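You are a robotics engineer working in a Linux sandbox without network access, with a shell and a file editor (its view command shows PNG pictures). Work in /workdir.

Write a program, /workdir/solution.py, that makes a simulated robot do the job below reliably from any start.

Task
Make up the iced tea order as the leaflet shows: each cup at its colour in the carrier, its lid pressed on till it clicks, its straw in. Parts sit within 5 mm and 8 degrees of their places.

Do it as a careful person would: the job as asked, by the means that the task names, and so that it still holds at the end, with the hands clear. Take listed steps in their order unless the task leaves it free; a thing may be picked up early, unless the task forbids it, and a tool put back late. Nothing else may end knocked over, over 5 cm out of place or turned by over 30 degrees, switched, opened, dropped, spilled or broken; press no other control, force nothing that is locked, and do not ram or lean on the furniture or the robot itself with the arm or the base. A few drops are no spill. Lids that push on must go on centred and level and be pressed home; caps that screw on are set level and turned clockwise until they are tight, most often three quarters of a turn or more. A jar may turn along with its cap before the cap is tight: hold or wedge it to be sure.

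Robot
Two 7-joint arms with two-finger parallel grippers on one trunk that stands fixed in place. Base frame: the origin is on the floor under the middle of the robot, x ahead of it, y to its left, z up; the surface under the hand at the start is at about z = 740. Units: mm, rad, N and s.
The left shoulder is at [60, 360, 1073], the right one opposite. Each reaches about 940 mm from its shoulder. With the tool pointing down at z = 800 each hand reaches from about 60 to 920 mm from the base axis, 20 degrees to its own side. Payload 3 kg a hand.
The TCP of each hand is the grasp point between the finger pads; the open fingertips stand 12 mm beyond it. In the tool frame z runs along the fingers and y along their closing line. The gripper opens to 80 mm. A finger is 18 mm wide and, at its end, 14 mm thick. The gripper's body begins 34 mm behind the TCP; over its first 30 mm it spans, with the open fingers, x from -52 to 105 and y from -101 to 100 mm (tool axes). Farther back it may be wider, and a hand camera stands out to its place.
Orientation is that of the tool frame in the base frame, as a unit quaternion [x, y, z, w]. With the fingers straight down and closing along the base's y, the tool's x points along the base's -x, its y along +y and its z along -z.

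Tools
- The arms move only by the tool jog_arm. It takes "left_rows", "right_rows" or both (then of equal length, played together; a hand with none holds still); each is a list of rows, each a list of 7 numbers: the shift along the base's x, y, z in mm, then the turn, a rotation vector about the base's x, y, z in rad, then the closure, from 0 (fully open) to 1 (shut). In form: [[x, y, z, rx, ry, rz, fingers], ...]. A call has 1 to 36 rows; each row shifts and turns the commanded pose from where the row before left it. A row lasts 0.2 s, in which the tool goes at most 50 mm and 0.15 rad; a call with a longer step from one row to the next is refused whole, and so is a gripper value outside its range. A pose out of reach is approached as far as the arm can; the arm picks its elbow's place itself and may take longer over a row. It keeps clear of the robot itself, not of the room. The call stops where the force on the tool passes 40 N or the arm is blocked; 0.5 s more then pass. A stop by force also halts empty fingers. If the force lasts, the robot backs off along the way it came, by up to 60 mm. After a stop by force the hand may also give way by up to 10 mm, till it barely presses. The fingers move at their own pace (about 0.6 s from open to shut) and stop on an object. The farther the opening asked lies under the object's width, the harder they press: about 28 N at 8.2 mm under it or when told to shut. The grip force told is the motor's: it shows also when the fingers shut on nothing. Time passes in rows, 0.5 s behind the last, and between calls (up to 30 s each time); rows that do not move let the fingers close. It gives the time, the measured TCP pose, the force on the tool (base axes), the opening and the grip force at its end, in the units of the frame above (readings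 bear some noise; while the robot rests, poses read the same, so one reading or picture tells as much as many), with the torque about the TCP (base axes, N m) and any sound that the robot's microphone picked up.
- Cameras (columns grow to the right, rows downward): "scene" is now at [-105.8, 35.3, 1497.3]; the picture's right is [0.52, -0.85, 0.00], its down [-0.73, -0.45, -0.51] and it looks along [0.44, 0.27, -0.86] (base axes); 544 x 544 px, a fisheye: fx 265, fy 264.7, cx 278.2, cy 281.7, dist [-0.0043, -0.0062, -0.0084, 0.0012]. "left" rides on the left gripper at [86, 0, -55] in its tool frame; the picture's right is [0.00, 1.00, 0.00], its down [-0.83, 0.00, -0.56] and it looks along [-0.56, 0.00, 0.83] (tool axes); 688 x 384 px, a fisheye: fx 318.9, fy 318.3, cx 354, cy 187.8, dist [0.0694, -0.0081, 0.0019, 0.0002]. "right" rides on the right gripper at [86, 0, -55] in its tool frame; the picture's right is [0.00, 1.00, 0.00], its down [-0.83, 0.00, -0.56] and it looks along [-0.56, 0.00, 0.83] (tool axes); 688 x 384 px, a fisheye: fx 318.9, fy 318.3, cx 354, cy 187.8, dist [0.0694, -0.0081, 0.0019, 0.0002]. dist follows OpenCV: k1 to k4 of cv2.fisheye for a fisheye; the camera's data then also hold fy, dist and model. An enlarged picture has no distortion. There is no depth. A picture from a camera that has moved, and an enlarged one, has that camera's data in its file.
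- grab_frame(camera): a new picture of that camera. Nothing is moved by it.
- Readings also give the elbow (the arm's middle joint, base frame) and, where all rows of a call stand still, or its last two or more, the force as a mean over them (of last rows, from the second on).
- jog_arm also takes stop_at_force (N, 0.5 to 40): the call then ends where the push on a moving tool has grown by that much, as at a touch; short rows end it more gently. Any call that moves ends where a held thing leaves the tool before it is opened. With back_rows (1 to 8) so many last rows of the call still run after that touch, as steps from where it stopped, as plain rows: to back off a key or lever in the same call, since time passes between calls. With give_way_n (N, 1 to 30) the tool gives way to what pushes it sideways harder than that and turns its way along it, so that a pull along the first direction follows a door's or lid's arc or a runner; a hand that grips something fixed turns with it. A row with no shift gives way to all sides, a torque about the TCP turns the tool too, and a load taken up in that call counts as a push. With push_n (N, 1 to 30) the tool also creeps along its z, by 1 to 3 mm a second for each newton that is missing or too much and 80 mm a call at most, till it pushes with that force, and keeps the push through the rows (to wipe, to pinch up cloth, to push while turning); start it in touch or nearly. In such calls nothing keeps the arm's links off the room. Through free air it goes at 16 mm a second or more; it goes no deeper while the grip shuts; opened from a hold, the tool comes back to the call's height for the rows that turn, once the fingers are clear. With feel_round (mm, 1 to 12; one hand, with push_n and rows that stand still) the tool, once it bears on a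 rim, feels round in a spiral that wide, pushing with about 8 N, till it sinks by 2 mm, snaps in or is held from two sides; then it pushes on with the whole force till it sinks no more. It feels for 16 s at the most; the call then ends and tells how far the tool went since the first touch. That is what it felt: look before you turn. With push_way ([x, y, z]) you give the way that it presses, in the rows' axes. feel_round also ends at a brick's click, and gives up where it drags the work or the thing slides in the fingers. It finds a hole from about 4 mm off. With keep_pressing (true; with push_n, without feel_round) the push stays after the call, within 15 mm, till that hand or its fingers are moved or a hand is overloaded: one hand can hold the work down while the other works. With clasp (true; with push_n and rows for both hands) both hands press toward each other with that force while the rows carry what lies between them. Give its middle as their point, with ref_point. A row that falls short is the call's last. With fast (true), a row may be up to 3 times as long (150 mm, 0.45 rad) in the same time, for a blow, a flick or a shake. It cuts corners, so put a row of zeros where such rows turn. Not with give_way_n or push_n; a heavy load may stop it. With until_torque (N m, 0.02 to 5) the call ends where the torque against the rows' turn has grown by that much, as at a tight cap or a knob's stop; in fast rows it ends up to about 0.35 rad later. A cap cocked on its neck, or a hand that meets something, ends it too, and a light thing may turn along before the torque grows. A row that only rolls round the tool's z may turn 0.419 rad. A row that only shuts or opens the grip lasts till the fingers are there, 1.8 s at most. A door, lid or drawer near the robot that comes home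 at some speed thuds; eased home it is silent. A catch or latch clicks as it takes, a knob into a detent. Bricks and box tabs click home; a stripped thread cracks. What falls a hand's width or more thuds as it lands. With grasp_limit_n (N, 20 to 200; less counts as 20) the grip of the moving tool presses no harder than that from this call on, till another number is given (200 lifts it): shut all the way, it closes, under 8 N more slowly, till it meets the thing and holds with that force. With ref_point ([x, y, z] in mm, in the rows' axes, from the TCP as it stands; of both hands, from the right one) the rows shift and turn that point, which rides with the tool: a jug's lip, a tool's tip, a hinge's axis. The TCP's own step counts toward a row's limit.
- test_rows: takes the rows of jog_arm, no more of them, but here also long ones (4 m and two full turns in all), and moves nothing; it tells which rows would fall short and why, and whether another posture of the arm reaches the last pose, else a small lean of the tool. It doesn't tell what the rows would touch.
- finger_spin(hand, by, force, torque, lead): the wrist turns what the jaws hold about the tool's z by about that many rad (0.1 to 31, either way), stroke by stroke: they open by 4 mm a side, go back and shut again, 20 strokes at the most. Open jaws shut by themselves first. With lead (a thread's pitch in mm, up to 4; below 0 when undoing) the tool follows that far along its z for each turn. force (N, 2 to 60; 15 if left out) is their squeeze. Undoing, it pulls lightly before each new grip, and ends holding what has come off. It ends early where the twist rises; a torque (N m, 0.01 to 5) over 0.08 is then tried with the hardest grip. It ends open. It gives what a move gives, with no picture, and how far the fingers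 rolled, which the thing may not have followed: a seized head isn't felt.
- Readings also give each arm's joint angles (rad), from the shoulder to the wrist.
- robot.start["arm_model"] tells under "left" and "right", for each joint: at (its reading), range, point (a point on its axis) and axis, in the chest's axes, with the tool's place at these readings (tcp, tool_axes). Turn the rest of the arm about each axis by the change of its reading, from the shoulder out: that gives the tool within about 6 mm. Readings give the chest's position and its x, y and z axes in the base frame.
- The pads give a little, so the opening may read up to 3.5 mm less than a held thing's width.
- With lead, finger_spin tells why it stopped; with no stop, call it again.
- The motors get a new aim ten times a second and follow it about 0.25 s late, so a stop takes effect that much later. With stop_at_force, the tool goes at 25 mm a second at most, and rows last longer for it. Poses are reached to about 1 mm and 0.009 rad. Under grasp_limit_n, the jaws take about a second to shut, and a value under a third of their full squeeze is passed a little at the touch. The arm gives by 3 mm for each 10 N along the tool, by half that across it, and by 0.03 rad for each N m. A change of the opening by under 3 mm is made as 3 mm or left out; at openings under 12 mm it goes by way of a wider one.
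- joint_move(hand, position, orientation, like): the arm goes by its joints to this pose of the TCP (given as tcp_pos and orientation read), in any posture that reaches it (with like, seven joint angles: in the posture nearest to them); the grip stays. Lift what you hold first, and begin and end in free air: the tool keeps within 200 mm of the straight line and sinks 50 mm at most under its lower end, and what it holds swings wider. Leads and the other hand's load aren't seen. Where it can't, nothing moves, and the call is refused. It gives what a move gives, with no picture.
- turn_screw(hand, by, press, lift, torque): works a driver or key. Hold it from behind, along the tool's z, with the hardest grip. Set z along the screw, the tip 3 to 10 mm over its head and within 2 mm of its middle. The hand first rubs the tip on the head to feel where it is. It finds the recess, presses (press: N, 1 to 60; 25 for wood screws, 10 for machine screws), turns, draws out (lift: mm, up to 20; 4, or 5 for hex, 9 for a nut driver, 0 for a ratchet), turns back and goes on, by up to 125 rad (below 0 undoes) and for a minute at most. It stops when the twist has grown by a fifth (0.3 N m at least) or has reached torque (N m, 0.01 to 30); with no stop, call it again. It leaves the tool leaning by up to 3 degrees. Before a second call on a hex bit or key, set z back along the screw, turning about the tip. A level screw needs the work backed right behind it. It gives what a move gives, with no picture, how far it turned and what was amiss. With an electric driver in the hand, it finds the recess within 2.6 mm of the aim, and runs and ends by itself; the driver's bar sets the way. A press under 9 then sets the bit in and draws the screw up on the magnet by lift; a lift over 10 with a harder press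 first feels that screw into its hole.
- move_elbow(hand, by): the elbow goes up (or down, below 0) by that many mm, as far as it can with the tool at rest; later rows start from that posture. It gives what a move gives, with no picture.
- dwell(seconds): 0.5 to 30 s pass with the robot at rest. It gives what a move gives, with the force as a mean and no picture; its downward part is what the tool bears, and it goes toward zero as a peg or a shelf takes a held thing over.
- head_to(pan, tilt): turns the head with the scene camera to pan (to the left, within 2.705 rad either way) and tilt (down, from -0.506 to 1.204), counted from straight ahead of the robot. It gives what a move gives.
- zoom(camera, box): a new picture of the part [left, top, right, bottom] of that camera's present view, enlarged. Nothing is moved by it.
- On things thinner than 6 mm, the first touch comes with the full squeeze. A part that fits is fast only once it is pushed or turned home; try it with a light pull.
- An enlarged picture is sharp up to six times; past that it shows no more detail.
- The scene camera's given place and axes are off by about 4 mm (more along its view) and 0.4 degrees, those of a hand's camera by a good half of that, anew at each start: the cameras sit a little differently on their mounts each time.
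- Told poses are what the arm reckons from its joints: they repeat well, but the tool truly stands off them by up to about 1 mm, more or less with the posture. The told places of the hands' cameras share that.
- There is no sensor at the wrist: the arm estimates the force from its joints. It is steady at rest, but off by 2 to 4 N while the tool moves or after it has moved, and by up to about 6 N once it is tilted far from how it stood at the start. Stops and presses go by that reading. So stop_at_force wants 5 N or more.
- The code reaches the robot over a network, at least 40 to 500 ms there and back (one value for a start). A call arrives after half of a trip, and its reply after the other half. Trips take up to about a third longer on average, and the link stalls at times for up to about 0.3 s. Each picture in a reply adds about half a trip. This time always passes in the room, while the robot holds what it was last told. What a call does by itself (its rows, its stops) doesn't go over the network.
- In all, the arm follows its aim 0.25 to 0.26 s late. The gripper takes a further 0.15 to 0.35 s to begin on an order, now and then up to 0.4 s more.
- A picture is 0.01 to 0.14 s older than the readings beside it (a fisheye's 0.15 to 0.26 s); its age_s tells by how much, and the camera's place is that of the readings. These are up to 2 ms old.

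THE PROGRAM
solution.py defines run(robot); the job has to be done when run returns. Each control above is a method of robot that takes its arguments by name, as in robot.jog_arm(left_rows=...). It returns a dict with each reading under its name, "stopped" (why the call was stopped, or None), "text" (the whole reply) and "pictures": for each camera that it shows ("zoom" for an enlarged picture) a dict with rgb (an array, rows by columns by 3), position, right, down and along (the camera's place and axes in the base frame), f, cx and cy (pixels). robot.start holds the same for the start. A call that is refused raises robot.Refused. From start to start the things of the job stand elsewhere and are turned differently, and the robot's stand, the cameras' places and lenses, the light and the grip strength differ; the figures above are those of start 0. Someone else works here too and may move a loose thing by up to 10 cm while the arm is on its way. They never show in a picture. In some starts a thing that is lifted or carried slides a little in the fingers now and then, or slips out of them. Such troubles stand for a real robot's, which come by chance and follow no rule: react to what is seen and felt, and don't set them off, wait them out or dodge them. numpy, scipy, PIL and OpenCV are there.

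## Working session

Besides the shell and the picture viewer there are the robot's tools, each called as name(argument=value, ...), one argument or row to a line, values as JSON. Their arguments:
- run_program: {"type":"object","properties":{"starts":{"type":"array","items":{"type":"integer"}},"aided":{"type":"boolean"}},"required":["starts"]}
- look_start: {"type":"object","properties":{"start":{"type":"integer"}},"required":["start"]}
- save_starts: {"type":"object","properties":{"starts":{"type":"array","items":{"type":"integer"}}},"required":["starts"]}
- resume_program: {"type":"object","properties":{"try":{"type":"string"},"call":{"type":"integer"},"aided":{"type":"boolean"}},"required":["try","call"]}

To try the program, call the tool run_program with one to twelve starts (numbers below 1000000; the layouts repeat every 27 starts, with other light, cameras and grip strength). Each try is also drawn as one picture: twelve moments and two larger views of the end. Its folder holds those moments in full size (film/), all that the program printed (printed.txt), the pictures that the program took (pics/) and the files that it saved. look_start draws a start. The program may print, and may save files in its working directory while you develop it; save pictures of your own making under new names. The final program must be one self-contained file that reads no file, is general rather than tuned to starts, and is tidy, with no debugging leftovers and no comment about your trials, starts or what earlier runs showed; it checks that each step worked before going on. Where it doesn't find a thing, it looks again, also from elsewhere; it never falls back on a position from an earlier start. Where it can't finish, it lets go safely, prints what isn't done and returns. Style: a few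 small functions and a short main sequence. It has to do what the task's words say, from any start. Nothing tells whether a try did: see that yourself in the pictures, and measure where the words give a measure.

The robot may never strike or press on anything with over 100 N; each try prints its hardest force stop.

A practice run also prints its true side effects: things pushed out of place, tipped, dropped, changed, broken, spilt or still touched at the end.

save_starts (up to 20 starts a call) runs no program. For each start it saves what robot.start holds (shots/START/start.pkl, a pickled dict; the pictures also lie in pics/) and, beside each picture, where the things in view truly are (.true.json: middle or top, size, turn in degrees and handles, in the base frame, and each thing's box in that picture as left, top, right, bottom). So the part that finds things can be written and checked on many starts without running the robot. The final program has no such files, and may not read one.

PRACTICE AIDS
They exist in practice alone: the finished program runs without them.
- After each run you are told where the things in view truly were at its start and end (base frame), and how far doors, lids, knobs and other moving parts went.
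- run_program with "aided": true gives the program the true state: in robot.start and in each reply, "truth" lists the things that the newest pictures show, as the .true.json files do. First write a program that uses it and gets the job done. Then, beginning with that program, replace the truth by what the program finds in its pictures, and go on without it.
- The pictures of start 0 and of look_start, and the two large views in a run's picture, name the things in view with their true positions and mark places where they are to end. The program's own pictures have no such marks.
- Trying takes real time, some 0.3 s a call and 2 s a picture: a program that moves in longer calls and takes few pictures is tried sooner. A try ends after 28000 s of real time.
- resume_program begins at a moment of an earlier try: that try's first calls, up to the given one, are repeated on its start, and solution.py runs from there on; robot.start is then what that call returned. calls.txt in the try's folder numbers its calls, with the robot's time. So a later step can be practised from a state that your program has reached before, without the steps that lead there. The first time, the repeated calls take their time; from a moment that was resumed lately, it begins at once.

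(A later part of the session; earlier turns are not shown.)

```bash
cd /workdir && cat src/5_plan.py src/6_job.py
```

```text
# Planning

# The part's pose, the tool's pose in the part's frame, the width held and the opening to come with.
Grip = namedtuple("Grip", "part tool width opening")
# What takes a part, the part's pose in that one's frame, the height at which they meet, and how unwelcome it is.
Seat = namedtuple("Seat", "base pose entry cost")
Way = namedtuple("Way", "arm grip seat")
# The least and the comfortable clearance of each box of hand_boxes, and last of the wrist.
NEEDED = np.array([0.2, 0.2, 1, 1, 2, 2, 4, 4, 4, 5, 5])
WANTED = np.array([8, 8, 10, 10, 12, 12, 25, 25, 25, 30, 30])
APPROACH = 70
# Where a part may be held, the tool's turns about the part's axis and slants to it, the width there, and the opening.
ALL_ROUND = range(0, 360, 15)
TOP_HOLDS = {
    "block": [((x, 0, 24), (0, 180), range(-40, 41, 10), 40, 58) for x in range(-60, 61, 20)],
    "carrier": [((0, y, 31), (0, 180), range(-20, 21, 10), 16, 36) for y in (-31, 31)]
               + [((x, 0, 31), (90, 270), range(-20, 21, 10), 36, 55) for x in (-42, 42)],
    "cup": [((0, 0, 80), ALL_ROUND, range(-88, 89, 8), 56, 76)],
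    "lid": [((0, 0, 12), ALL_ROUND, range(-45, 46, 5), 43, 58)],
    "straw": [((0, 0, 137), ALL_ROUND, range(-48, 49, 6), 7.5, 28)],
}
FOOT_HOLDS = {
    "cup": [((0, 0, 16), ALL_ROUND, range(60, 301, 15), 46, 70)],
    "lid": [((0, 0, 1.5), ALL_ROUND, range(80, 281, 10), 62.5, 78)],
    "straw": [((0, 0, z), range(0, 360, 30), range(60, 301, 15), 7.5, 22) for z in (13, 38, 63)],
}


def distances(pose, boxes, points):
    """How near the points come to each of the boxes, which are given in the pose's frame."""
    local = moved(inv(pose), points[norm(points - pose[:3, 3], axis=1) < 330]).T
    outside = np.maximum(np.maximum(boxes[:, 0, :, None] - local, local - boxes[:, 1, :, None]), 0)
    return norm(outside, axis=1).min(1, initial=200)


def clearances(table, pose, boxes, obstacles):
    corners = moved(pose, box_corners(boxes))
    return np.minimum(distances(pose, boxes, obstacles), np.min(corners[..., 2] - table.floor(corners), axis=1))


def hand_clearances(table, arm, pose, opening, obstacles):
    wrist = arm.wrist(pose)
    room = min(norm(obstacles - wrist, axis=1).min(), wrist[2] - table.floor(wrist)) - 75
    return np.append(clearances(table, pose, hand_boxes(opening), obstacles), room)


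def fingertip(down, depth):
    """The point of the pads that lies that far above the fingers' lowest edge; down is given in the tool frame."""
    x = np.clip(20 * down[0], -5, 5)
    return np.array([x, 0, 12 - (depth - 9 * abs(down[0]) + x * down[0]) / max(down[2], 0.5)])


def grips(table, part, holds):
    """Ways to take a part. At the top that is the carrier by a wall, a cup under its rim and a lid by its boss."""
    poses = [part.pose] + [part.flipped()] * (part.kind == "straw")
    for pose, (point, sides, pitches, width, opening) in itertools.product(poses, holds.get(part.kind, [])):
        uphill = turn("z", np.degrees(np.arctan2(pose[2, 1], pose[2, 0])) if part.colour else 0)
        if part.kind == "straw":
            pose, uphill = pose @ uphill, np.eye(4)
        above = moved(pose, point)[2] - table.floor(moved(pose, point))
        for side, pitch in itertools.product(sides, pitches):
            tool, pinch = frame(point) @ uphill @ turn("z", side) @ turn("y", 180 - pitch), np.array([0, 0, 4])
            if part.kind == "lid" and holds is TOP_HOLDS:
                pinch = fingertip(-tool[2, :3], 2.3)
            elif part.kind == "straw" and above < 12:
                pinch = fingertip(-(pose @ tool)[2, :3], max(above, 4) - 0.8)
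            if (pose @ tool)[2, 2] < (0.1 if table.giver else -0.4):
                yield Grip(pose, tool @ frame(-pinch), width, opening)


def spare_seats(table, part):
    """Free places to stand a part: the block's empty holes for a straw, else on the board or in front of it."""
    obstacles = table.obstacles(part)
    if part.kind == "straw":
        holes = [frame((x, 0, 5)) for x in (-50, 0, 50) if table.block.pose is not None]
        return [Seat(table.block, hole, 28, 0) for hole in holes
                if distances(raised(table.block.pose @ hole, 50), part.bounds, obstacles)[0] > 12]
    seats = []
    for x, y, z in np.vstack([lattice(range(-240, 241, 20), range(-85, -24, 15), 12), lattice(range(-240, 241, 40), (-190, -240), 0)]):
        room = distances(table.board.pose @ frame((x, y, z)), part.bounds, obstacles)[0]
        if room > 10:
            seats.append(Seat(table.board, frame((x, y, z)), 3, np.hypot(x, y + 55) / 8 + max(0, 50 - room) + 40 * (z == 0)))
    return sorted(seats, key=lambda seat: seat.cost)[:24:4]


def offering(table, arm, part):
    """Places in the air before the board where that arm holds a part out, top first, to the other one."""
    attitude = turn("y", 90 * arm.side) @ frame((0, 0, -part.height))
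    return [Seat(table.board, frame((x, -170, 230)) @ attitude, 0, 0) for x in (0, 60, 120)]


def spun(part, seats):
    """The seats with the part turned all ways about its axis; labels should face the front."""
    labelled = part.kind in ("carrier", "cup")
    return [seat._replace(pose=seat.pose @ turn("z", angle), cost=seat.cost + labelled * (150 * (angle != 0) + abs(angle)))
            for seat in seats for angle in range(-180, 180, 15)]


def backed(pose):
    """The tool drawn back from a grip: upward in the plane between the fingers, or straight back if it lies flat."""
    way = (0, 0, 1) - pose[2, 1] * pose[:3, 1] if tilt_of(pose) > 105 else -pose[:3, 2]
    return frame(APPROACH * way / norm(way)) @ pose


def waiting(part, seat, tool):
    """The tool's pose over a seat for the last look: so far aside that like colours do not overlap in its picture."""
    pose = raised(seat.base.pose @ seat.pose @ tool, HOVER[part.kind])
    away = -(pose[:3, :3] @ CAMERA[:3, 3]) * (1, 1, 0)
    return frame(30 * away / max(norm(away), 30)) @ pose if seat.base.colour else pose


def clear_route(table, arm, start, end, load=None, tool=None):
    """The lowest route between two poses of the tool on which the hand and its load keep clear of everything."""
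    obstacles, opening = table.obstacles(load), 60 if load else 80
    for height in np.arange(start[2, 3] + 20 if load else 950, 1150, 10):
        if all(hand_clearances(table, arm, pose, opening, obstacles).min() > 15
               and (not load or clearances(table, pose @ inv(tool), load.bounds, obstacles)[0] > 18)
               for pose in arm.route(start, end, height, 24)[:-1]):
            break
    return arm.route(start, end, height)


def ranked(table, part, holds, seats):
    """The ways to bring a part to a seat that are in reach and touch nothing, easiest first."""
    obstacles, efforts, ways = table.obstacles(part), {}, []

    def effort(arm, pose, opening):
        key = (arm, opening, *pose[:3].round(2).flat)
        if key not in efforts:
            efforts[key] = arm.strain(pose, max(APPROACH, HOVER[part.kind]))
            if efforts[key] < np.inf:
                room = hand_clearances(table, arm, pose, opening, obstacles)
                efforts[key] += np.inf if any(room < NEEDED) else 30 * np.sum(np.maximum(1 - room / WANTED, 0) ** 2)
        return efforts[key]

    for arm, grip in holds:
        taking = 0 if arm.load else effort(arm, grip.part @ grip.tool, grip.opening)
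        if taking < np.inf:
            ways += [(taking + seat.cost + effort(arm, seat.base.pose @ seat.pose @ grip.tool, grip.width + 12), Way(arm, grip, seat))
                     for seat in seats]
    return [way for cost, way in sorted(ways, key=lambda entry: entry[0]) if cost < np.inf]


def best_way(table, part, arms, some_grips, seats):
    """The easiest way that the arm can really follow, or None."""
    ways = ranked(table, part, itertools.product(arms, some_grips), seats) if seats else []
    for arm, grip, seat in (ways[rank ** 2] for rank in range(20) if rank ** 2 < len(ways)):
        taking, setting = grip.part @ grip.tool, seat.base.pose @ seat.pose @ grip.tool
        coming = [] if arm.load else clear_route(table, arm, arm.pose, backed(taking)) + [taking]
        going = [] if table.giver else clear_route(table, arm, taking, waiting(part, seat, grip.tool), part, grip.tool) + [setting]
        if arm.can_follow(coming + going):
            return Way(arm, grip, seat)
    return None


def plan(table, part, arms, some_grips, aside=False):
    """The way to a part's own seat if there is one, else to a spare seat from which to take it anew, or None."""
    own = [] if aside or not part.base.placed else [Seat(part.base, part.seat, ENTRY[part.kind], 0)]
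    spare = spare_seats(table, part) if part.kind != "straw" or any(arm.load for arm in table.arms) else []
    return best_way(table, part, arms, some_grips, spun(part, own)) or best_way(table, part, arms, some_grips, spun(part, spare))


def sliding_way(table, thing, part, shift):
    """What to hold and how, to slide a thing with all that is in it away from a part; None if something is in the way."""
    riders = [thing] + [other for other in table.parts if other.rests_on(thing)]
    fixed = np.vstack([moved(other.pose, other.skin) for other in [table.board] + table.known(part) if other not in riders])
    swept = np.vstack([fixed - share * shift for share in np.linspace(0, 1, 12)])
    if distances(thing.pose, thing.bounds * (1.05, 0.85, 1), swept)[0] == 0:
        return None
    for handle in sorted(riders, key=lambda rider: -rider.middle() @ shift):
        if handle.kind != "straw" and not handle.closed:
            clear = [grip for grip in grips(table, handle, TOP_HOLDS)
                     if distances(grip.part @ grip.tool, hand_boxes(grip.width), swept).min() > 5]
            seat = Seat(table.board, inv(table.board.pose) @ frame(shift) @ handle.pose, 0, 0)
            if way := best_way(table, handle, table.arms, clear, [seat]):
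                return handle, way
    return None


# The job

def travel(table, arm, pose):
    tool = arm.load and inv(arm.load.pose) @ arm.pose
    stopped = arm.move(clear_route(table, arm, arm.pose, pose, arm.load, tool), 28 if arm.load else 40)
    if any(apart(arm.pose, pose) > (10, 4)):
        raise Trouble(f"the arm did not get there ({stopped or 'out of reach'})")


def pick(table, part, way):
    """Takes the part, after a last look from right before it, and gives the arm that holds it."""
    arm, grip, _ = way
    if not table.giver:
        table.park(table.partner(arm))
    part.pose, arm.opening = grip.part, grip.opening
    travel(table, arm, backed(part.pose @ grip.tool))
    anchor = table.carrier if part.kind == "straw" else part if tilt_of(part.pose) > 1 else None
    views = table.inspect(arm, part, None if table.giver else anchor)
    if not views or not table.measure(part, views, *((HELD_OUT, 0.2) if table.giver else ())):
        part.pose = part.pose if part.placed or table.giver else None
        raise Trouble("it is not where it was")
    target = part.pose @ grip.tool
    if any(apart(target, grip.part @ grip.tool) > (8, 6)):
        raise Trouble("it lies otherwise than it seemed")
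    arm.settle(frame(0.5 * step_between(target, backed(target))[:3]) @ target)
    if arm.feel(target) > 3.5:
        raise Trouble("the fingers met something")
    arm.grip(0)
    if abs(arm.width - grip.width) > 4.5:
        part.pose = part.flipped() if part.kind == "lid" and not part.placed else part.pose
        raise Trouble("the fingers did not close on it")
    arm.load, arm.origin = part, frame(table.giver.origin[:3, 3]) @ DOWN if table.giver else arm.pose
    return arm


def hand_over(table, part, way):
    """Takes the part by its foot and holds it out to the other arm; gives that one once it has it by the top."""
    giver = pick(table, part, way)
    taker = table.partner(giver)
    travel(table, giver, table.board.pose @ way.seat.pose @ inv(part.pose) @ giver.pose)
    table.giver = giver
    try:
        straight = [grip for grip in grips(table, part, TOP_HOLDS) if grip.tool[2, 2] < -0.98]
        if not (way := plan(table, part, [taker], straight)):
            raise Trouble("the other hand cannot take it over")
        pick(table, part, way)
        giver.load = None
        return taker
    finally:
        table.giver, empty = None, giver if taker.load else taker
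        let_go(table, empty)
        table.park(empty)


def make_room(table, part):
    """Slides the carrier, or else the block, along its length away from a part that lies too close to it."""
    for thing, near, ends in ((table.carrier, 110, (-235, 235)), (table.block, 40, (-40, 40))):
        if thing not in table.known(part) or distances(thing.pose, thing.bounds, moved(part.pose, part.skin))[0] > near:
            continue
        shifts = [(x - moved(inv(table.board.pose), thing.middle())[0]) * table.board.pose[:3, 0] for x in ends]
        for shift in sorted(shifts, key=lambda shift: -norm(thing.middle() + shift - part.middle())):
            if norm(shift) < 20:
                break
            if found := sliding_way(table, thing, part, shift):
                arm = pick(table, *found)
                arm.load, start = None, arm.pose
                arm.move([frame(shift) @ start], 5, stop_at_force=12)
                table.update(thing, frame(step_between(start, arm.pose)[:3] * (1, 1, 0)) @ thing.pose)
                return


def fetch(table, part):
    """Gets the part into a hand that can set it down the right way up, and gives that arm."""
    if way := plan(table, part, table.arms, list(grips(table, part, TOP_HOLDS))):
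        return pick(table, part, way)
    for arm in sorted(table.arms, key=lambda arm: norm(arm.shoulder - part.middle())):
        if way := best_way(table, part, [arm], grips(table, part, FOOT_HOLDS), spun(part, offering(table, arm, part))):
            return hand_over(table, part, way)
    make_room(table, part)
    raise Trouble("no hand could get at it")


def aim(table, arm, part, seat):
    """Sees the held part and its seat in the same pictures; gives the tool's pose that would join them, or None."""
    views = table.inspect(arm, part, None if seat.base is table.board else seat.base)
    if not views:
        table.survey()
        return None
    swings = [arm.pose @ turn("y", angle) @ inv(arm.pose) @ part.pose for angle in sorted(range(-60, 61, 2), key=abs)]
    if not table.measure(part, views):
        expected, part.pose = part.pose, max(swings, key=lambda pose: merit(views, part.shape, pose)[0])
        if not table.measure(part, views):
            part.pose = expected
    if part.kind == "cup":
        part.pose = with_label(views, part)
    return seat.base.pose @ seat.pose @ inv(part.pose) @ arm.pose


def lower(arm, part, seat, target):
    """Lowers the held part into its seat, pressing a lid until it clicks; if it does not go home, lifts it again."""
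    up, closing = seat.base.pose[:3, 2], seat.base.kind == "cup"
    arm.heard_click = False
    arm.settle(frame((seat.entry + 12) * up) @ target)
    home = arm.feel(frame(-1.5 * up) @ target) < (6 if closing else 4.5) and (not closing or arm.press(-up))
    if not home:
        arm.move([frame(HOVER[part.kind] * up) @ target], 15)
    elif closing:
        seat.base.closed, part.shape = True, shape_of("lid on cup", part.colour)
    return home


def let_go(table, arm):
    """Opens the fingers and draws them back; a part still held in the air is first set down where it was taken."""
    if arm.load:
        with suppress(Trouble):
            travel(table, arm, raised(arm.origin, HOVER[arm.load.kind] + 40))
    if arm.load:
        points, arm.load = moved(arm.load.pose, arm.load.skin), None
        arm.feel(raised(arm.pose, np.max(table.floor(points) - points[:, 2])))
    arm.grip(max(arm.width + 12, 28))
    arm.move([backed(arm.pose)], 18)


def deliver(table, arm, part):
    """Brings the held part to its seat, or after several failures to a spare one."""
    for attempt in range(8):
        tool = inv(part.pose) @ arm.pose
        if not (way := plan(table, part, [arm], [Grip(part.pose, tool, arm.width, 0)], attempt > 5)):
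            break
        seat = way.seat
        travel(table, arm, waiting(part, seat, tool))
        target = aim(table, arm, part, seat)
        if target is not None and all(apart(target, seat.base.pose @ seat.pose @ tool) < (15, 8)) and lower(arm, part, seat, target):
            arm.load = None
            return
    raise Trouble("it does not go into its place")


def stands_well(table):
    """Whether the carrier stands flat and whole on the board or the table, with its labels to the front."""
    pose, inset = inv(table.board.pose) @ table.carrier.pose, table.inset(moved(table.carrier.pose, table.carrier.skin))
    return (tilt_of(pose) < 2 and (inset.min() > -5 or inset.max() < 0) and abs(spin_of(pose)) < 10
            and abs(pose[0, 3]) < 250 and -250 < pose[1, 3] < -15)


def confirm(table, arm, part):
    """Looks at the place where a part belongs, and notes whether it sits there."""
    part.pose = part.base.pose @ part.seat
    views = table.inspect(arm, part, part.base if part.kind == "straw" else table.carrier)
    seen = bool(views) and table.measure(part, views, *((THREADED, 0.63) if part.kind == "straw" else ()))
    if not seen and not part.base.closed:
        part.pose = None
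        return
    if part.kind == "cup":
        part.pose = with_label(views, part)
    error = inv(part.base.pose @ part.seat) @ part.pose
    sits = norm(levelled(error, part.height / 2)[:3, 3]) < 4 and tilt_of(error) < 7
    part.placed = part.base.closed if part.kind == "lid" else sits and (abs(spin_of(error)) < 5 or part.tries > 4)
    if part.placed and part.kind != "straw":
        part.pose = part.base.pose @ part.seat @ frame(moved(error, (0, 0, part.height)) * (1, 1, 0))


def bring(table, part):
    """One try at putting a part in its place; the hands are empty afterwards."""
    part.tries += 1
    try:
        deliver(table, fetch(table, part), part)
    except (Trouble, table.robot.Refused) as trouble:
        print(f"{part.name}: {trouble}")
    for arm in table.arms:
        if arm.opening == 0:
            let_go(table, arm)
            if part.base.placed and norm((part.base.pose @ part.seat - arm.pose)[:2, 3]) < 20:
                confirm(table, arm, part)


def next_part(table):
    """Looks over the table and gives the part whose turn it is, or None."""
    table.survey()
    if table.carrier.pose is None:
        return None
    if stands_well(table):
        table.update(table.carrier, table.settled(table.carrier, table.carrier.pose))
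    table.carrier.placed |= stands_well(table) or table.carrier.tries >= MAX_TRIES
    for step in table.steps:
        ready = [part for part in step if not part.placed and part.pose is not None and part.tries < MAX_TRIES
                 and (part.base.placed or part is table.carrier)]
        if ready:
            return min(ready, key=lambda part: part.tries // 3)
    return None


def run(robot):
    table = Table(robot)
    while part := next_part(table):
        bring(table, part)
    missing = [part.name for part in table.parts if not part.placed]
    print("Not done: " + ", ".join(missing) if missing else "The order is made up.")
```

```bash
cd /workdir && cat tr.sh tt.sh mk.sh dev_drop.py dev_wrap.py; ./tr.sh 020_start13
```

```text
#!/bin/bash
# compact trace: drops, troubles, first finds after them
grep -n "DROP\|PRINT\|CONFIRM.*False\|found.*\(lid\|straw\|cup\)\|PLAN.*take.*\(board\|block\)" runs/$1/trace.txt | awk -F: '$1>17' | sed 's/ cpu.*//' | cut -c1-${2:-150}
#!/bin/bash
grep -v "zoom\|^  align.*[0-9]  \[" runs/$1/trace.txt | sed "s/ cpu.*//; s/{'stop_at_force': \([0-9]*\)}/stop\1/; s/{'grasp_limit_n': 22}/grip/; s/the force on the tool changed.*/F/; s/hand would fall short//; s/(1 is at the shoulder)//" | cut -c1-${2:-135}
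#!/bin/bash
cd /workdir; cat src/[1-6]*.py > solution.py
for f in "$@"; do cat $f >> solution.py; done
python3 -c "import ast;ast.parse(open('/workdir/solution.py').read())"; wc -l solution.py

_move=Arm.move
DROPS={}
def move(s,poses,stride=36,**o):
    p=s.load
    if p and not o and p.kind in KINDS:
        if 'rng' not in DROPS: DROPS['rng']=np.random.default_rng(int(abs(s.robot.start['pictures']['scene']['rgb'][::9,::9].sum()))+SEED)
        k=DROPS.setdefault(p.name,int(DROPS['rng'].integers(*KINDS[p.kind])))
        rows=s.rows(poses+poses[-1:],stride)
        if 0<=k<len(rows):
            DROPS[p.name]=-1; op=max(0,1-(s.width+12)/80)
            rows=rows[:k]+[r[:6]+[op] for r in rows[k:k+2]]+[[0]*6+[op]]*4+[[0]*6+[1]]*4
            for i in range(0,len(rows),36): r=s.robot.jog_arm(**{s.hand+'_rows':rows[i:i+36]})
            say('DROP',p.name,k,r[s.hand+'_tcp_pos'],r[s.hand+'_width']); s.read(r); return 'drop'
        DROPS[p.name]=k-len(rows) if k>=0 else -1
    return _move(s,poses,stride,**o)
Arm.move=move
SEED=0
KINDS={'lid':(8,26),'straw':(3,24)}


import pickle,time,traceback
_run=run
TRACE=[]
def say(*a): TRACE.append(' '.join(str(x) for x in a))
def desc(p): return None if p.pose is None else f"{p.middle().round(1).tolist()} t{tilt_of(p.pose):.1f} s{spin_of(p.pose):.0f}"
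TRUTH={}
def truth_of(p):
    n={'carrier':'pulp cup carrier','block':'wooden straw block','board':'grey prep board','cup':f'{p.colour} tea cup','lid':f'{p.colour} cup lid','straw':f'{p.colour} straw'}[p.kind]
    t=TRUTH.get(n)
    if not t or p.pose is None: return ''
    return f"| err {(p.middle()-t['centre']).round(1).tolist()} T t{t['tilt']} y{t['yaw']}"
SNAPS=[];log=[]
def snap(t,what,*a):
    SNAPS.append(dict(what=what,args=a,at=len(log),truth=dict(TRUTH),head_error=t.head_error,head=t.head and {**t.head,'rgb':np.shape(t.head['rgb'])},
        parts={p.name:dict(pose=p.pose,placed=p.placed,closed=p.closed,tries=p.tries) for p in [t.board,t.block]+t.parts},
        arms=[dict(pose=a.pose,width=a.width,opening=a.opening,camera_error=a.camera_error,load=a.load and a.load.name) for a in t.arms]))
def hook():
    global fit,best_way,lower,confirm,aim
    _i=Table.inspect
    def ins(s,arm,a,*o,**k):
        snap(s,'inspect',arm.hand,a.name,*[x.name for x in o if isinstance(x,Part)]); return _i(s,arm,a,*o,**k)
    Table.inspect=ins
    _s=Table.survey
    def sur(s,*a,**k):
        snap(s,'survey'); return _s(s,*a,**k)
    Table.survey=sur
    _fit=fit; last=[0]
    def fit(*a,**k):
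        r=_fit(*a,**k); last[0]=r[1]; return r
    _m=Table.measure
    def m(s,p,v,*a,**k):
        r=_m(s,p,v,*a,**k); say('  measure',p.name,len(v),f'{last[0]:.2f}','' if r else 'FAIL',desc(p),truth_of(p)); return r
    Table.measure=m
    _a=Table.align
    def al(s,v,p):
        e=v.eye.copy(); r=_a(s,v,p); say('  align',p.name,f'{last[0]:.2f}','' if r else 'FAIL',(v.eye-e).round(1)); return r
    Table.align=al
    _t=Table.track
    def tr(s,p):
        b=p.pose; t0=time.process_time(); _t(s,p)
        if p.pose is not b or b is None: say('  found',p.name,desc(p),None if p.pose is None else merit(s.views,p.shape,p.pose).round(2),truth_of(p),f'cpu {time.process_time()-t0:.1f}')
    Table.track=tr
    _p=best_way
    def best_way(t,p,*a):
        t0=time.process_time(); r=_p(t,p,*a)
        if not r: say('  no way',p.name,len(a[2]),f'cpu {time.process_time()-t0:.1f}'); return r
        arm,g,s=r; A,B=g.part@g.tool,s.base.pose@s.pose@g.tool
        say('PLAN',p.name,arm.hand,'held' if arm.load else f'take h{arm.heading(A):.0f} l{180-tilt_of(A):.0f}',f'set h{arm.heading(B):.0f} l{180-tilt_of(B):.0f}',s.base.name,s.pose[:3,3].round(),f'spin {spin_of(s.pose):.0f} cpu {time.process_time()-t0:.1f}'); return r
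    _l=lower
    def lower(*a):
        r=_l(*a); say('  lower',r); return r
    _c=confirm
    def confirm(t,a,p):
        r=_c(t,a,p); say('CONFIRM',p.name,p.placed,desc(p),truth_of(p)); return r
    _aim=aim
    def aim(t,a,p,s):
        b=p.pose; r=_aim(t,a,p,s); say('  aim',desc(p),truth_of(p),'change',apart(b,p.pose).round(1)); return r
    _f=Arm.feel
    def feel(s,pose,*a):
        r=_f(s,pose,*a); say('  feel',round(r,1),step_between(pose,s.pose)[:3].round(1)); return r
    Arm.feel=feel
def START(robot): return robot.start
def run(robot,live=True):
    global print
    import builtins
    def print(*a): say('PRINT',*a); builtins.print(*a)
    def slim(r): return {**r,'pictures':{k:{**v,'rgb':np.shape(v['rgb'])} for k,v in r.get('pictures',{}).items()}}
    class Rec:
        start=START(robot); Refused=robot.Refused
        def __getattr__(s,n):
            def f(**k):
                try: r=getattr(robot,n)(**k)
                except robot.Refused as e:
                    log.append((n,k,str(e))); say(f'#{len(log)} {n} REFUSED',e); raise
                log.append((n,k,slim(r)))
                for t in r.get('truth') or []: TRUTH[t['name']]=t
                if n=='zoom': say(f'#{len(log)} zoom',k['camera'],k['box'])
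                if n=='test_rows' and 'short' in r['text']: say(f'#{len(log)}',r['text'][:200])
                if n=='jog_arm':
                    h='left' if 'left_rows' in k else 'right'
                    extra=[l[:170] for l in r['text'].split('\n') if not l.startswith(('left','right','chest','head ','t:'))]
                    if r['stopped'] or 'heard' in r['text'] or len(k)>1: say(f'#{len(log)} t{r["t"]}',h,{a:b for a,b in k.items() if 'rows' not in a and a!='push_way'},r[h+'_tcp_pos'],'F',r[h+'_contact_force'],'w',r[h+'_width'],extra)
                return r
            return f
    hook()
    for t in robot.start.get('truth') or []: TRUTH[t['name']]=t
    try: _run(Rec())
    except Exception: print(traceback.format_exc())
    finally:
        if live:
            print('calls',len(log),'cpu',round(time.process_time()))
            pickle.dump((slim(Rec.start),log),open('log.pkl','wb')); pickle.dump(SNAPS,open('snaps.pkl','wb')); open('trace.txt','w').write('\n'.join(TRACE)+'\n')
19:PLAN carrier left take h-37 l0 set h0 l0 board [-20. -40.  12.] spin 0
122:DROP red lid 10 [674.4, 40.0, 931.9] 0.0
123:PRINT red lid: it slipped out of the fingers
128:  found red lid None None 
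132:  found red lid [715.5, 76.1, 775.0] t30.1 s-0 [0.94] | err [1.5, 0.1, 6.0] T t149 y123.0
137:PLAN yellow cup left take h-41 l0 set h-41 l0 board [-319.  -39.   16.] spin 0
145:PRINT red lid: no hand could get at it
151:  found red lid [715.8, 135.1, 766.8] t0.0 s0 [0.91] | err [1.8, -0.9, 6.8] T t180 y10.0
158:PRINT red lid: the fingers did not close on it
170:DROP green lid 23 [639.6, 255.9, 947.1] 0.0
171:PRINT green lid: it slipped out of the fingers
176:  found green lid [728.2, 188.0, 767.5] t9.5 s1 [0.91] | err [2.2, -1.0, 3.5] T t169 y-162.0
188:PRINT green lid: the fingers did not close on it
195:PLAN green lid left take h-194 l10 set h-31 l90 board [ -16. -170.  230.] spin 105
205:PLAN green lid right take h90 l80 set h-15 l10 board [ 40. -85.  12.] spin 0
232:DROP yellow lid 9 [685.2, 6.1, 861.8] 0.0
233:PRINT yellow lid: it slipped out of the fingers
238:  found yellow lid [687.1, -3.4, 760.0] t0.0 s-51 [0.98] | err [0.1, -1.4, 0.0] T t0 y56.0
247:PRINT yellow lid: it slipped out of the fingers
252:  found yellow lid [685.1, 7.6, 760.0] t0.0 s-154 [0.78] | err [-1.9, -0.4, 0.0] T t0 y60.0
284:PRINT red lid: no hand could get at it
292:PRINT red lid: no hand could get at it
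300:PRINT red lid: no hand could get at it
335:PLAN red cup right take h38 l16 set h38 l16 board [318. -42.  16.] spin -1
344:PRINT red lid: no hand could get at it
351:CONFIRM red lid False None 
356:  found red lid [719.4, 88.5, 767.2] t0.0 s-154 [0.96] | err [2.4, -0.5, 7.2] T t180 y97.0
357:  found red straw [770.3, 139.7, 830.8] t0.0 s0 [0.95] | err [0.3, -0.3, -1.2] T t0 y-92.0
365:PRINT red lid: the fingers did not close on it
372:PLAN red lid left take h-8 l20 set h66 l73 board [ -16. -170.  230.] spin 0
432:PLAN red straw left take h-30 l45 set h84 l47 board [-150. -170.  230.] spin -15
444:DROP red straw 9 [655.4, 180.0, 959.0] 0.0
445:PRINT red straw: it slipped out of the fingers
450:  found red straw [640.7, 173.2, 755.8] t90.4 s30 [0.96] | err [-0.3, -0.8, -0.2] T t90 y-59.0
459:PRINT red straw: the fingers met something
468:PRINT red straw: no hand could get at it
483:DROP green straw 10 [693.5, -115.6, 1011.7] 0.0
484:PRINT green straw: it slipped out of the fingers
489:  found green straw [948.4, -201.0, 769.9] t68.2 s129 [0.79] | err [-39.6, -12.0, 25.9] T t90 y-3.0
494:PRINT green straw: no hand could get at it
502:PRINT green straw: no hand could get at it
539:PRINT red straw: no hand could get at it
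547:PRINT red straw: no hand could get at it
555:PRINT red straw: no hand could get at it
563:PRINT green straw: no hand could get at it
571:PRINT green straw: no hand could get at it
579:PRINT green straw: no hand could get at it
587:PRINT red straw: no hand could get at it
595:PRINT red straw: no hand could get at it
603:PRINT red straw: no hand could get at it
611:PRINT green straw: no hand could get at it
619:PRINT green straw: no hand could get at it
627:PRINT green straw: no hand could get at it
631:PRINT Not done: red straw, green straw
632:PRINT calls 537
```

```bash
cd /workdir && grep -n "40 N\|passe\|blocked" runs/020_start13/trace.txt | cut -c1-300; sed -n 420,482p runs/020_start13/trace.txt | grep -v zoom | cut -c1-220
```

```text
457:#440 t800.0 left {'stop_at_force': 6} [589.4, 141.3, 767.5] F [-2.2, 0.6, -0.1] w 28.0 ['stops so far: 1, the hardest at 40 N', 'stopped in row 10 (left hand): the force on the tool passed its limit at 40 N (the readings are from after the stop); the commanded pose is now the measured one']
478:#456 t833.6 left {'stop_at_force': 6} [768.0, 38.9, 896.3] F [0.2, 0.7, -1.7] w 27.8 ['stops so far: 1, the hardest at 40 N']
480:#457 t835.5 left {'grasp_limit_n': 22} [768.0, 38.8, 896.4] F [0.3, 0.8, -1.7] w 7.4 ['stops so far: 1, the hardest at 40 N']
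482:#459 t841.4 left {} [693.5, -115.6, 1011.7] F [-1.7, 3.0, -1.9] w 0.0 ['heard: thud', 'stops so far: 1, the hardest at 40 N']
485:#460 t842.9 left {'grasp_limit_n': 22} [693.5, -115.6, 1011.6] F [-1.8, 3.0, -2.0] w 28.0 ['stops so far: 1, the hardest at 40 N']
512:#482 t877.7 left {'stop_at_force': 6} [770.5, 88.4, 894.6] F [-0.9, 0.7, -0.1] w 28.3 ['stops so far: 1, the hardest at 40 N']
514:#483 t879.6 left {'grasp_limit_n': 22} [770.6, 88.4, 894.8] F [-0.8, 0.7, -0.2] w 7.4 ['stops so far: 1, the hardest at 40 N']
522:#490 t893.3 left {'stop_at_force': 6} [649.7, -61.2, 897.5] F [-1.4, 2.5, 0.3] w 7.4 ['stops so far: 1, the hardest at 40 N']
525:#491 t894.8 left {'grasp_limit_n': 22} [649.7, -61.2, 897.5] F [-1.3, 2.4, -0.1] w 28.5 ['stops so far: 1, the hardest at 40 N']
#406 left hand would fall short: row 12, 13, 14 (row 12: the arm would meet the other arm; short by 57.0 mm and 0.087 rad; no clear posture reaches the last pose from here; it does with the tool turned by 
#407 left hand would fall short: row 12, 13, 14 (row 12: the arm is stretched; short by 36.0 mm and 0.14 rad; another posture of the arm reaches the last pose)
#408 left hand would fall short: row 12, 13, 14 (row 12: the arm would meet the other arm; short by 70.0 mm and 0.14 rad; another posture of the arm reaches the last pose)
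#409 left hand would fall short: row 12, 13, 14 (row 12: the arm would meet the other arm; short by 50.0 mm and 0.07 rad; another posture of the arm reaches the last pose)
#410 left hand would fall short: row 12, 13 (row 12: the arm would meet the other arm; short by 23.0 mm and 0.035 rad; another posture of the arm reaches the last pose)
#411 left hand would fall short: row 12, 13, 14 (row 12: the arm is stretched; short by 35.0 mm and 0.157 rad; another posture of the arm reaches the last pose)
#412 left hand would fall short: row 12, 13, 14 (row 12: the arm would meet the other arm; short by 72.0 mm and 0.384 rad; no clear posture reaches the last pose from here; it does with the tool turned by 
#413 left hand would fall short: row 12, 13, 14 (row 12: the arm would meet the other arm; short by 80.0 mm and 0.227 rad; no clear posture reaches the last pose from here; it does with the tool turned by 
#414 left hand would fall short: row 12, 13, 14 (row 12: the arm would meet the other arm; short by 89.0 mm and 0.297 rad; no clear posture reaches the last pose from here; it does with the tool turned by 
#415 left hand would fall short: row 12, 13, 14 (row 12: the arm would meet the other arm; short by 69.0 mm and 0.244 rad; no clear posture reaches the last pose from here; it does with the tool turned by 
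  no way red straw 24 cpu 2.9
  no way red straw 0 cpu 0.0
PLAN red straw left take h-30 l45 set h84 l47 board [-150. -170.  230.] spin -15 cpu 0.9
  measure carrier 1 0.00 FAIL [646.6, -145.4, 771.0] t0.0 s-91 | err [-0.4, -0.4, 0.0] T t0 y-90.0
  align carrier 0.95  [-0.2  0.1  1.6]
  align carrier 1.00  [ 1.6  1.7 -1. ]
  measure red straw 3 0.98  [770.2, 139.3, 831.9] t179.9 s-177 | err [0.2, -0.7, -0.1] T t0 y-92.0
#423 t766.4 left {'stop_at_force': 6} [767.1, 140.7, 896.9] F [-1.9, 2.3, -1.0] w 21.0 []
  feel 0.8 [-0.8 -0.   0.2]
#424 t768.0 left {'grasp_limit_n': 22} [767.1, 140.6, 896.8] F [-1.7, 2.3, -1.0] w 7.0 []
#425 t773.1 left {} [655.4, 180.0, 959.0] F [0.1, 0.7, -0.4] w 0.0 ['heard: thud']
DROP red straw 9 [655.4, 180.0, 959.0] 0.0
PRINT red straw: it slipped out of the fingers
#426 t774.6 left {'grasp_limit_n': 22} [655.4, 180.0, 959.0] F [0.1, 0.8, -0.5] w 28.0 []
  found red straw [640.7, 173.2, 755.8] t90.4 s30 [0.96] | err [-0.3, -0.8, -0.2] T t90 y-59.0 cpu 0.8
PLAN red straw left take h-150 l42 set h-46 l48 red lid [  0.   0. -85.] spin -135 cpu 0.7
  measure carrier 1 0.56  [649.9, -148.5, 771.0] t0.0 s-91 | err [2.9, -3.5, -0.0] T t0 y-90.0
  align carrier 0.99  [ 3.  -3.   1.5]
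  measure red straw 2 0.91  [645.2, 175.0, 751.0] t89.1 s31 | err [4.2, 1.0, -5.0] T t90 y-59.0
#440 t800.0 left {'stop_at_force': 6} [589.4, 141.3, 767.5] F [-2.2, 0.6, -0.1] w 28.0 ['stops so far: 1, the hardest at 40 N', 'stopped in row 10 (left hand): the force on the tool passed its limit at 40 N (the readings
  feel 4.0 [ 0.5 -0.3  4. ]
PRINT red straw: the fingers met something
  found carrier [645.8, -145.9, 771.0] t0.0 s-91 [0.54] | err [-1.2, -0.9, 0.0] T t0 y-90.0 cpu 5.6
  no way red straw 24 cpu 0.1
  no way red straw 0 cpu 0.0
  no way red straw 72 cpu 0.4
  no way red straw 72 cpu 0.2
PRINT red straw: no hand could get at it
PLAN green straw left take h-45 l6 set h-46 l6 green lid [  0.   0. -85.] spin 90 cpu 1.0
  measure carrier 1 0.91  [647.0, -146.2, 771.0] t0.0 s-91 | err [0.0, -1.2, -0.0] T t0 y-90.0
  align carrier 0.95  [ 0.5 -0.5  1. ]
  measure green straw 2 1.00  [767.9, 38.3, 830.5] t0.0 s-0 | err [0.9, -0.7, -1.5] T t0 y-92.0
#456 t833.6 left {'stop_at_force': 6} [768.0, 38.9, 896.3] F [0.2, 0.7, -1.7] w 27.8 ['stops so far: 1, the hardest at 40 N']
  feel 0.6 [ 0.4  0.3 -0.2]
#457 t835.5 left {'grasp_limit_n': 22} [768.0, 38.8, 896.4] F [0.3, 0.8, -1.7] w 7.4 ['stops so far: 1, the hardest at 40 N']
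PLAN green straw left held set h-46 l6 green lid [  0.   0. -85.] spin 90 cpu 0.1
#459 t841.4 left {} [693.5, -115.6, 1011.7] F [-1.7, 3.0, -1.9] w 0.0 ['heard: thud', 'stops so far: 1, the hardest at 40 N']
```

```bash
cd /workdir && ls runs/020_start13 runs/020_start13/film; sed -n 276,356p runs/020_start13/trace.txt | grep -v zoom | cut -c1-200
```

```text
runs/020_start13:
calls.txt
film
film.png
log.pkl
pics
printed.txt
snaps.pkl
solution.py
trace.txt

runs/020_start13/film:
00_0s.png
01_45s.png
02_73s.png
03_114s.png
04_169s.png
05_215s.png
06_303s.png
07_378s.png
08_523s.png
09_734s.png
10_818s.png
11_934s.png
CONFIRM yellow lid True [649.4, 407.1, 853.3] t0.0 s-91 | err [0.4, -0.9, 0.3] T t0 y49.0
  no way red lid 24 cpu 0.0
  no way red lid 144 cpu 0.0
  no way red lid 72 cpu 0.3
  no way red lid 72 cpu 0.1
PRINT red lid: no hand could get at it
  no way red lid 24 cpu 0.0
  no way red lid 144 cpu 0.0
  no way red lid 72 cpu 0.2
  no way red lid 72 cpu 0.1
PRINT red lid: no hand could get at it
  no way red lid 24 cpu 0.0
  no way red lid 144 cpu 0.0
  no way red lid 72 cpu 0.3
  no way red lid 72 cpu 0.1
PRINT red lid: no hand could get at it
PLAN green lid left take h-56 l0 set h3 l0 green cup [ 0.  0. 89.] spin 120 cpu 1.5
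  measure green lid 1 0.94  [602.9, 88.4, 760.3] t0.0 s-30 | err [0.9, 0.4, 0.3] T t0 y-48.0
#298 t566.9 left {'stop_at_force': 6} [602.7, 88.2, 774.1] F [0.5, -0.1, 0.9] w 57.8 []
  feel 0.3 [-0.2 -0.2  0.1]
#299 t568.8 left {'grasp_limit_n': 22} [602.7, 88.2, 774.2] F [0.5, 0.2, 0.5] w 42.6 []
PLAN green lid left held set h3 l0 green cup [ 0.  0. 89.] spin 120 cpu 0.2
  measure green cup 1 0.88  [646.5, 320.8, 803.5] t0.0 s-91 | err [-0.5, -0.2, -0.5] T t0 y-91.0
  align green cup 0.90  [-0.2  1.5  1. ]
  measure green lid 2 0.96  [677.9, 322.4, 918.9] t0.0 s29 | err [0.9, -0.6, -0.1] T t0 y11.0
  aim [677.9, 322.4, 918.9] t0.0 s29 | err [0.9, -0.6, -0.1] T t0 y11.0 change [0.8 0.1]
#306 t580.7 left {'stop_at_force': 6} [646.4, 321.1, 868.4] F [-0.9, 1.5, 0.1] w 42.6 ["stopped in row 6 (left hand): the force on the tool changed by as much as was asked; the commanded pose now lies
  feel 2.3 [0.3 0.1 2.2]
#307 t582.8 left {'push_n': 17} [647.7, 320.9, 866.3] F [-2.7, 2.3, 16.5] w 42.6 ['heard: snap']
  lower True
#308 t584.5 left {'grasp_limit_n': 22} [647.6, 321.0, 866.4] F [-0.7, 1.7, 1.6] w 54.6 []
  measure carrier 1 0.94  [646.9, 321.5, 771.0] t0.0 s-91 | err [-0.1, -0.5, 0.0] T t0 y-91.0
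  align carrier 0.92  [-1.1 -3.2  3.1]
  measure green lid 2 0.92  [647.5, 320.6, 853.2] t0.0 s-91 | err [-0.5, -0.4, 0.2] T t0 y12.0
CONFIRM green lid True [647.5, 320.6, 853.3] t0.0 s-91 | err [-0.5, -0.4, 0.3] T t0 y12.0
  no way red lid 24 cpu 0.0
  no way red lid 144 cpu 0.0
  no way red lid 72 cpu 0.3
  no way red lid 72 cpu 0.1
PLAN red cup right take h38 l16 set h38 l16 board [318. -42.  16.] spin -1 cpu 0.5
  measure red cup 1 0.95  [645.1, 238.2, 803.5] t0.0 s-91 | err [-0.9, -0.8, -0.5] T t0 y-91.0
#323 t609.0 right {'stop_at_force': 6} [645.0, 236.9, 840.3] F [-0.7, -0.2, -0.8] w 75.8 []
  feel 1.1 [ 0.8 -0.6  0.5]
#324 t610.9 right {'grasp_limit_n': 22} [645.0, 237.0, 840.5] F [-0.8, -0.4, -0.7] w 56.6 []
#325 t618.8 right {'stop_at_force': 12} [644.9, 57.1, 840.8] F [-1.3, 1.3, -0.6] w 56.6 []
#326 t626.7 right {'stop_at_force': 12} [644.7, -122.6, 840.6] F [-1.4, 0.3, -0.7] w 56.6 []
#327 t632.0 right {'stop_at_force': 12} [644.9, -232.3, 840.5] F [0.2, 0.9, -0.6] w 56.6 []
PRINT red lid: no hand could get at it
#328 t633.5 right {'grasp_limit_n': 22} [644.9, -232.3, 840.5] F [0.2, 0.3, -0.8] w 68.6 []
  measure carrier 1 0.99  [646.6, -144.7, 771.0] t0.0 s-91 | err [-0.4, 0.3, -0.0] T t0 y-91.0
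  align carrier 0.82  [-4.7  1.2  1.5]
  measure red lid 2 0.23 FAIL [645.0, -231.1, 853.3] t0.0 s-91 | err [-72.0, -320.1, 93.3] T t180 y97.0
CONFIRM red lid False None 
  found block [769.6, 89.2, 768.5] t0.0 s89 [0.57] | err [0.6, -0.8, 0.5] T t0 y-92.0 cpu 0.7
  found red lid [719.4, 88.5, 767.2] t0.0 s-154 [0.96] | err [2.4, -0.5, 7.2] T t180 y97.0 cpu 0.6
```

```bash
cd /workdir && ./tr.sh 020_start1; echo; ./tr.sh 020_start7
```

```text
19:PLAN carrier right take h-44 l0 set h92 l0 board [ 20. -25.  12.] spin 0
150:DROP green lid 8 [756.1, -46.9, 954.7] 0.0
151:PRINT green lid: it slipped out of the fingers
156:  found green lid [754.4, -50.8, 760.0] t0.0 s-51 [0.52] | err [-2.6, -0.8, 0.0] T t0 y10.0
197:DROP yellow lid 0 [678.7, 141.0, 910.0] 0.0
198:PRINT yellow lid: it slipped out of the fingers
205:CONFIRM yellow lid False None 
209:  found yellow lid [748.2, 193.9, 767.3] t0.0 s1 [0.92] | err [1.2, -0.1, 7.3] T t180 y-170.0
216:PRINT yellow lid: the fingers did not close on it
223:PLAN yellow lid left take h74 l30 set h-90 l60 board [ 104. -170.  230.] spin 75
235:PRINT yellow lid: the other hand cannot take it over
242:  found yellow lid [747.7, 193.5, 767.4] t0.0 s0 [0.91] | err [1.7, 0.5, 7.4] T t180 y-170.0
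249:PRINT yellow lid: the fingers did not close on it
256:PLAN yellow lid left take h52 l30 set h-84 l60 board [ 104. -170.  230.] spin 45
268:PRINT yellow lid: the other hand cannot take it over
275:  found yellow lid [747.8, 193.5, 767.2] t0.0 s0 [0.91] | err [1.8, 0.5, 7.2] T t180 y-170.0
282:PRINT yellow lid: the fingers did not close on it
289:PLAN yellow lid left take h77 l20 set h-87 l70 board [ 104. -170.  230.] spin 75
301:PRINT yellow lid: the other hand cannot take it over
308:  found yellow lid [748.0, 193.4, 767.2] t0.0 s0 [0.92] | err [2.0, 0.4, 7.2] T t180 y-170.0
315:PRINT yellow lid: the fingers did not close on it
322:PLAN yellow lid left take h63 l30 set h-87 l60 board [ 104. -170.  230.] spin 60
334:PRINT yellow lid: the other hand cannot take it over
341:  found yellow lid [748.9, 192.5, 767.0] t0.0 s52 [0.93] | err [1.9, 0.5, 7.0] T t179 y-171.0
352:DROP red straw 4 [767.5, 122.0, 1043.8] 0.0
353:PRINT red straw: it slipped out of the fingers
358:  found red straw [768.0, 122.3, 828.6] t0.0 s0 [0.88] | err [1.0, 1.3, -3.4] T t0 y-89.0
405:DROP green straw 2 [668.4, 50.1, 1014.1] 0.0
406:PRINT green straw: it slipped out of the fingers
413:CONFIRM green straw False None 
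417:  found green straw [669.9, 49.6, 835.0] t0.0 s-88 [0.42] | err [-100.1, 28.6, 3.0] T t0 y-89.0
424:PRINT green straw: it lies otherwise than it seemed
434:PRINT green straw: it lies otherwise than it seemed
444:PRINT green straw: it lies otherwise than it seemed
454:PRINT green straw: it lies otherwise than it seemed
464:PRINT green straw: it lies otherwise than it seemed
474:PRINT green straw: it lies otherwise than it seemed
484:PRINT green straw: it lies otherwise than it seemed
494:PRINT green straw: it lies otherwise than it seemed
498:PRINT Not done: yellow lid, green straw, yellow straw
499:PRINT calls 492

109:DROP red lid 1 [688.6, 35.7, 897.0] 0.0
110:PRINT red lid: it slipped out of the fingers
117:CONFIRM red lid False [693.9, 39.3, 856.2] t12.0 s-89 | err [-0.1, 0.3, 0.2] T t13 y82.0
157:PRINT green lid: the fingers did not close on it
162:  found green lid [720.4, -109.9, 760.0] t0.0 s-103 [0.95] | err [-0.6, -0.9, 0.0] T t0 y169.0
170:DROP green lid 17 [704.0, 136.0, 933.6] 0.0
171:PRINT green lid: it slipped out of the fingers
176:  found green lid [761.8, 206.9, 768.2] t0.0 s-51 [0.98] | err [-1.2, -0.1, 8.2] T t180 y68.0
181:PLAN yellow cup left take h-44 l0 set h-44 l0 board [-319.  -50.   16.] spin 0
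189:PRINT green lid: no hand could get at it
195:PLAN yellow lid right take h6 l0 set h31 l0 board [ 20. -85.  12.] spin 165
203:DROP yellow lid 18 [646.2, 92.9, 840.6] 0.0
204:PRINT yellow lid: it slipped out of the fingers
209:  found yellow lid [646.2, 91.3, 760.0] t0.0 s-0 [0.98] | err [-0.8, -0.7, 0.0] T t0 y42.0
243:PRINT green lid: the fingers did not close on it
257:PLAN red lid right take h48 l30 set h48 l30 board [319. -53. 105.] spin -1
266:PRINT green lid: no hand could get at it
274:PLAN green lid left take h-42 l20 set h76 l71 board [ -16. -170.  230.] spin -150
424:PRINT green lid: it slipped out of the fingers
430:  found green lid [642.1, 199.4, 760.0] t0.0 s-0 [0.98] | err [0.1, 0.4, 0.0] T t0 y-23.0
511:PRINT green lid: it slipped out of the fingers
517:  found green lid None None 
521:  found green lid [718.4, -125.6, 839.6] t61.3 s-26 [0.68] | err [19.4, -9.6, -17.4] T t10 y-8.0
522:  found green cup [670.2, -114.0, 865.6] t129.7 s-35 [0.63] | err [-23.8, -2.0, 61.6] T t0 y-93.0
525:PLAN green cup right take h-67 l63 set h114 l65 board [  95. -170.  230.] spin 0
533:PRINT green cup: it lies otherwise than it seemed
537:  found green cup [716.2, -123.9, 827.1] t122.1 s-97 [0.53] | err [22.2, -11.9, 23.1] T t0 y-93.0
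540:PLAN green cup right take h121 l37 set h-58 l74 board [ 215. -170.  230.] spin 0
548:PRINT green cup: it is not where it was
552:  found green cup [684.3, -113.3, 852.4] t128.5 s21 [0.63] | err [-9.7, -1.3, 48.4] T t0 y-93.0
555:PLAN green cup right take h69 l57 set h52 l77 board [  95. -170.  230.] spin 0
563:PRINT green cup: it lies otherwise than it seemed
567:  found green cup [714.6, -127.0, 830.6] t117.8 s-107 [0.5] | err [20.6, -15.0, 26.6] T t0 y-93.0
570:PLAN green cup right take h115 l39 set h-60 l73 board [ 215. -170.  230.] spin 0
578:PRINT green cup: it is not where it was
582:  found green cup [693.1, -134.5, 833.6] t95.1 s-134 [0.46] | err [-0.9, -22.5, 29.6] T t0 y-93.0
583:  found green lid None None 
587:  found green cup [669.0, -114.2, 867.2] t130.0 s-21 [0.87] | err [-25.0, -2.2, 63.2] T t0 y-93.0
588:  found green lid [929.9, 77.7, 785.3] t70.2 s-75 [0.47] | err [230.9, 193.7, -71.7] T t10 y-8.0
591:PLAN green cup right take h92 l63 set h-58 l72 board [ 215. -170.  230.] spin 0
599:PRINT green cup: it is not where it was
603:  found green cup [669.1, -114.2, 867.1] t130.0 s-20 [0.86] | err [-24.9, -2.2, 63.1] T t0 y-93.0
604:  found green lid [929.7, 77.7, 785.4] t70.2 s-75 [0.48] | err [230.7, 193.7, -71.6] T t10 y-8.0
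607:PLAN green cup right take h92 l63 set h-58 l72 board [ 215. -170.  230.] spin 0
615:PRINT green cup: it is not where it was
619:  found green cup [691.8, -112.6, 814.9] t164.2 s108 [0.7] | err [-2.2, -0.6, 10.9] T t0 y-93.0
620:  found green lid None None 
624:  found green cup [698.5, -114.6, 816.1] t164.6 s-118 [0.5] | err [4.5, -2.6, 12.1] T t0 y-93.0
625:  found green lid None None 
629:  found green lid [930.2, 77.1, 785.5] t67.6 s-74 [0.49] | err [231.2, 193.1, -71.5] T t10 y-8.0
632:PLAN green cup right take h67 l18 set h-68 l77 board [ 215. -170.  230.] spin 0
640:PRINT green cup: it is not where it was
644:  found green cup [692.2, -113.4, 816.0] t172.2 s172 [0.5] | err [-1.8, -1.4, 12.0] T t0 y-93.0
645:  found green lid None None 
649:  found green lid [929.9, 77.2, 785.8] t67.6 s-74 [0.49] | err [230.9, 193.2, -71.2] T t10 y-8.0
652:PLAN green cup right take h102 l21 set h76 l76 board [  95. -170.  230.] spin 0
660:PRINT green cup: it lies otherwise than it seemed
664:  found green cup [691.4, -112.1, 815.2] t162.9 s97 [0.7] | err [-2.6, -0.1, 11.2] T t0 y-93.0
665:  found green lid None None 
669:  found green lid [683.5, -116.5, 854.3] t43.2 s-171 [0.47] | err [-15.5, -0.5, -2.7] T t10 y-8.0
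692:PLAN red straw left take h-0 l45 set h91 l45 board [-150. -170.  230.] spin 0
704:DROP red straw 13 [645.5, 222.8, 963.6] 0.0
705:PRINT red straw: it slipped out of the fingers
710:  found green lid None None 
711:  found red straw [625.0, 183.2, 755.8] t90.4 s58 [0.95] | err [-1.0, 0.2, -0.2] T t90 y-32.0
715:  found green cup [697.8, -113.3, 815.4] t171.8 s-49 [0.5] | err [3.8, -1.3, 11.4] T t0 y-93.0
716:  found green lid None None 
720:  found green lid [929.5, 77.8, 785.6] t70.2 s-75 [0.47] | err [230.5, 193.8, -71.4] T t10 y-8.0
723:PLAN red straw left take h58 l15 set h-89 l15 board [ -30. -170.  230.] spin -180
760:  found green lid [705.4, -129.8, 834.6] t109.3 s-71 [0.5] | err [6.4, -13.8, -22.4] T t10 y-8.0
778:DROP yellow straw 0 [698.1, -27.1, 1012.6] 0.0
779:PRINT yellow straw: it slipped out of the fingers
786:CONFIRM yellow straw False None 
790:  found yellow straw [696.7, -25.6, 835.0] t0.0 s-93 [0.45] | err [-1.3, -0.6, -0.0] T t1 y-95.0
820:PRINT Not done: green cup, green lid, green straw
821:PRINT calls 797
```

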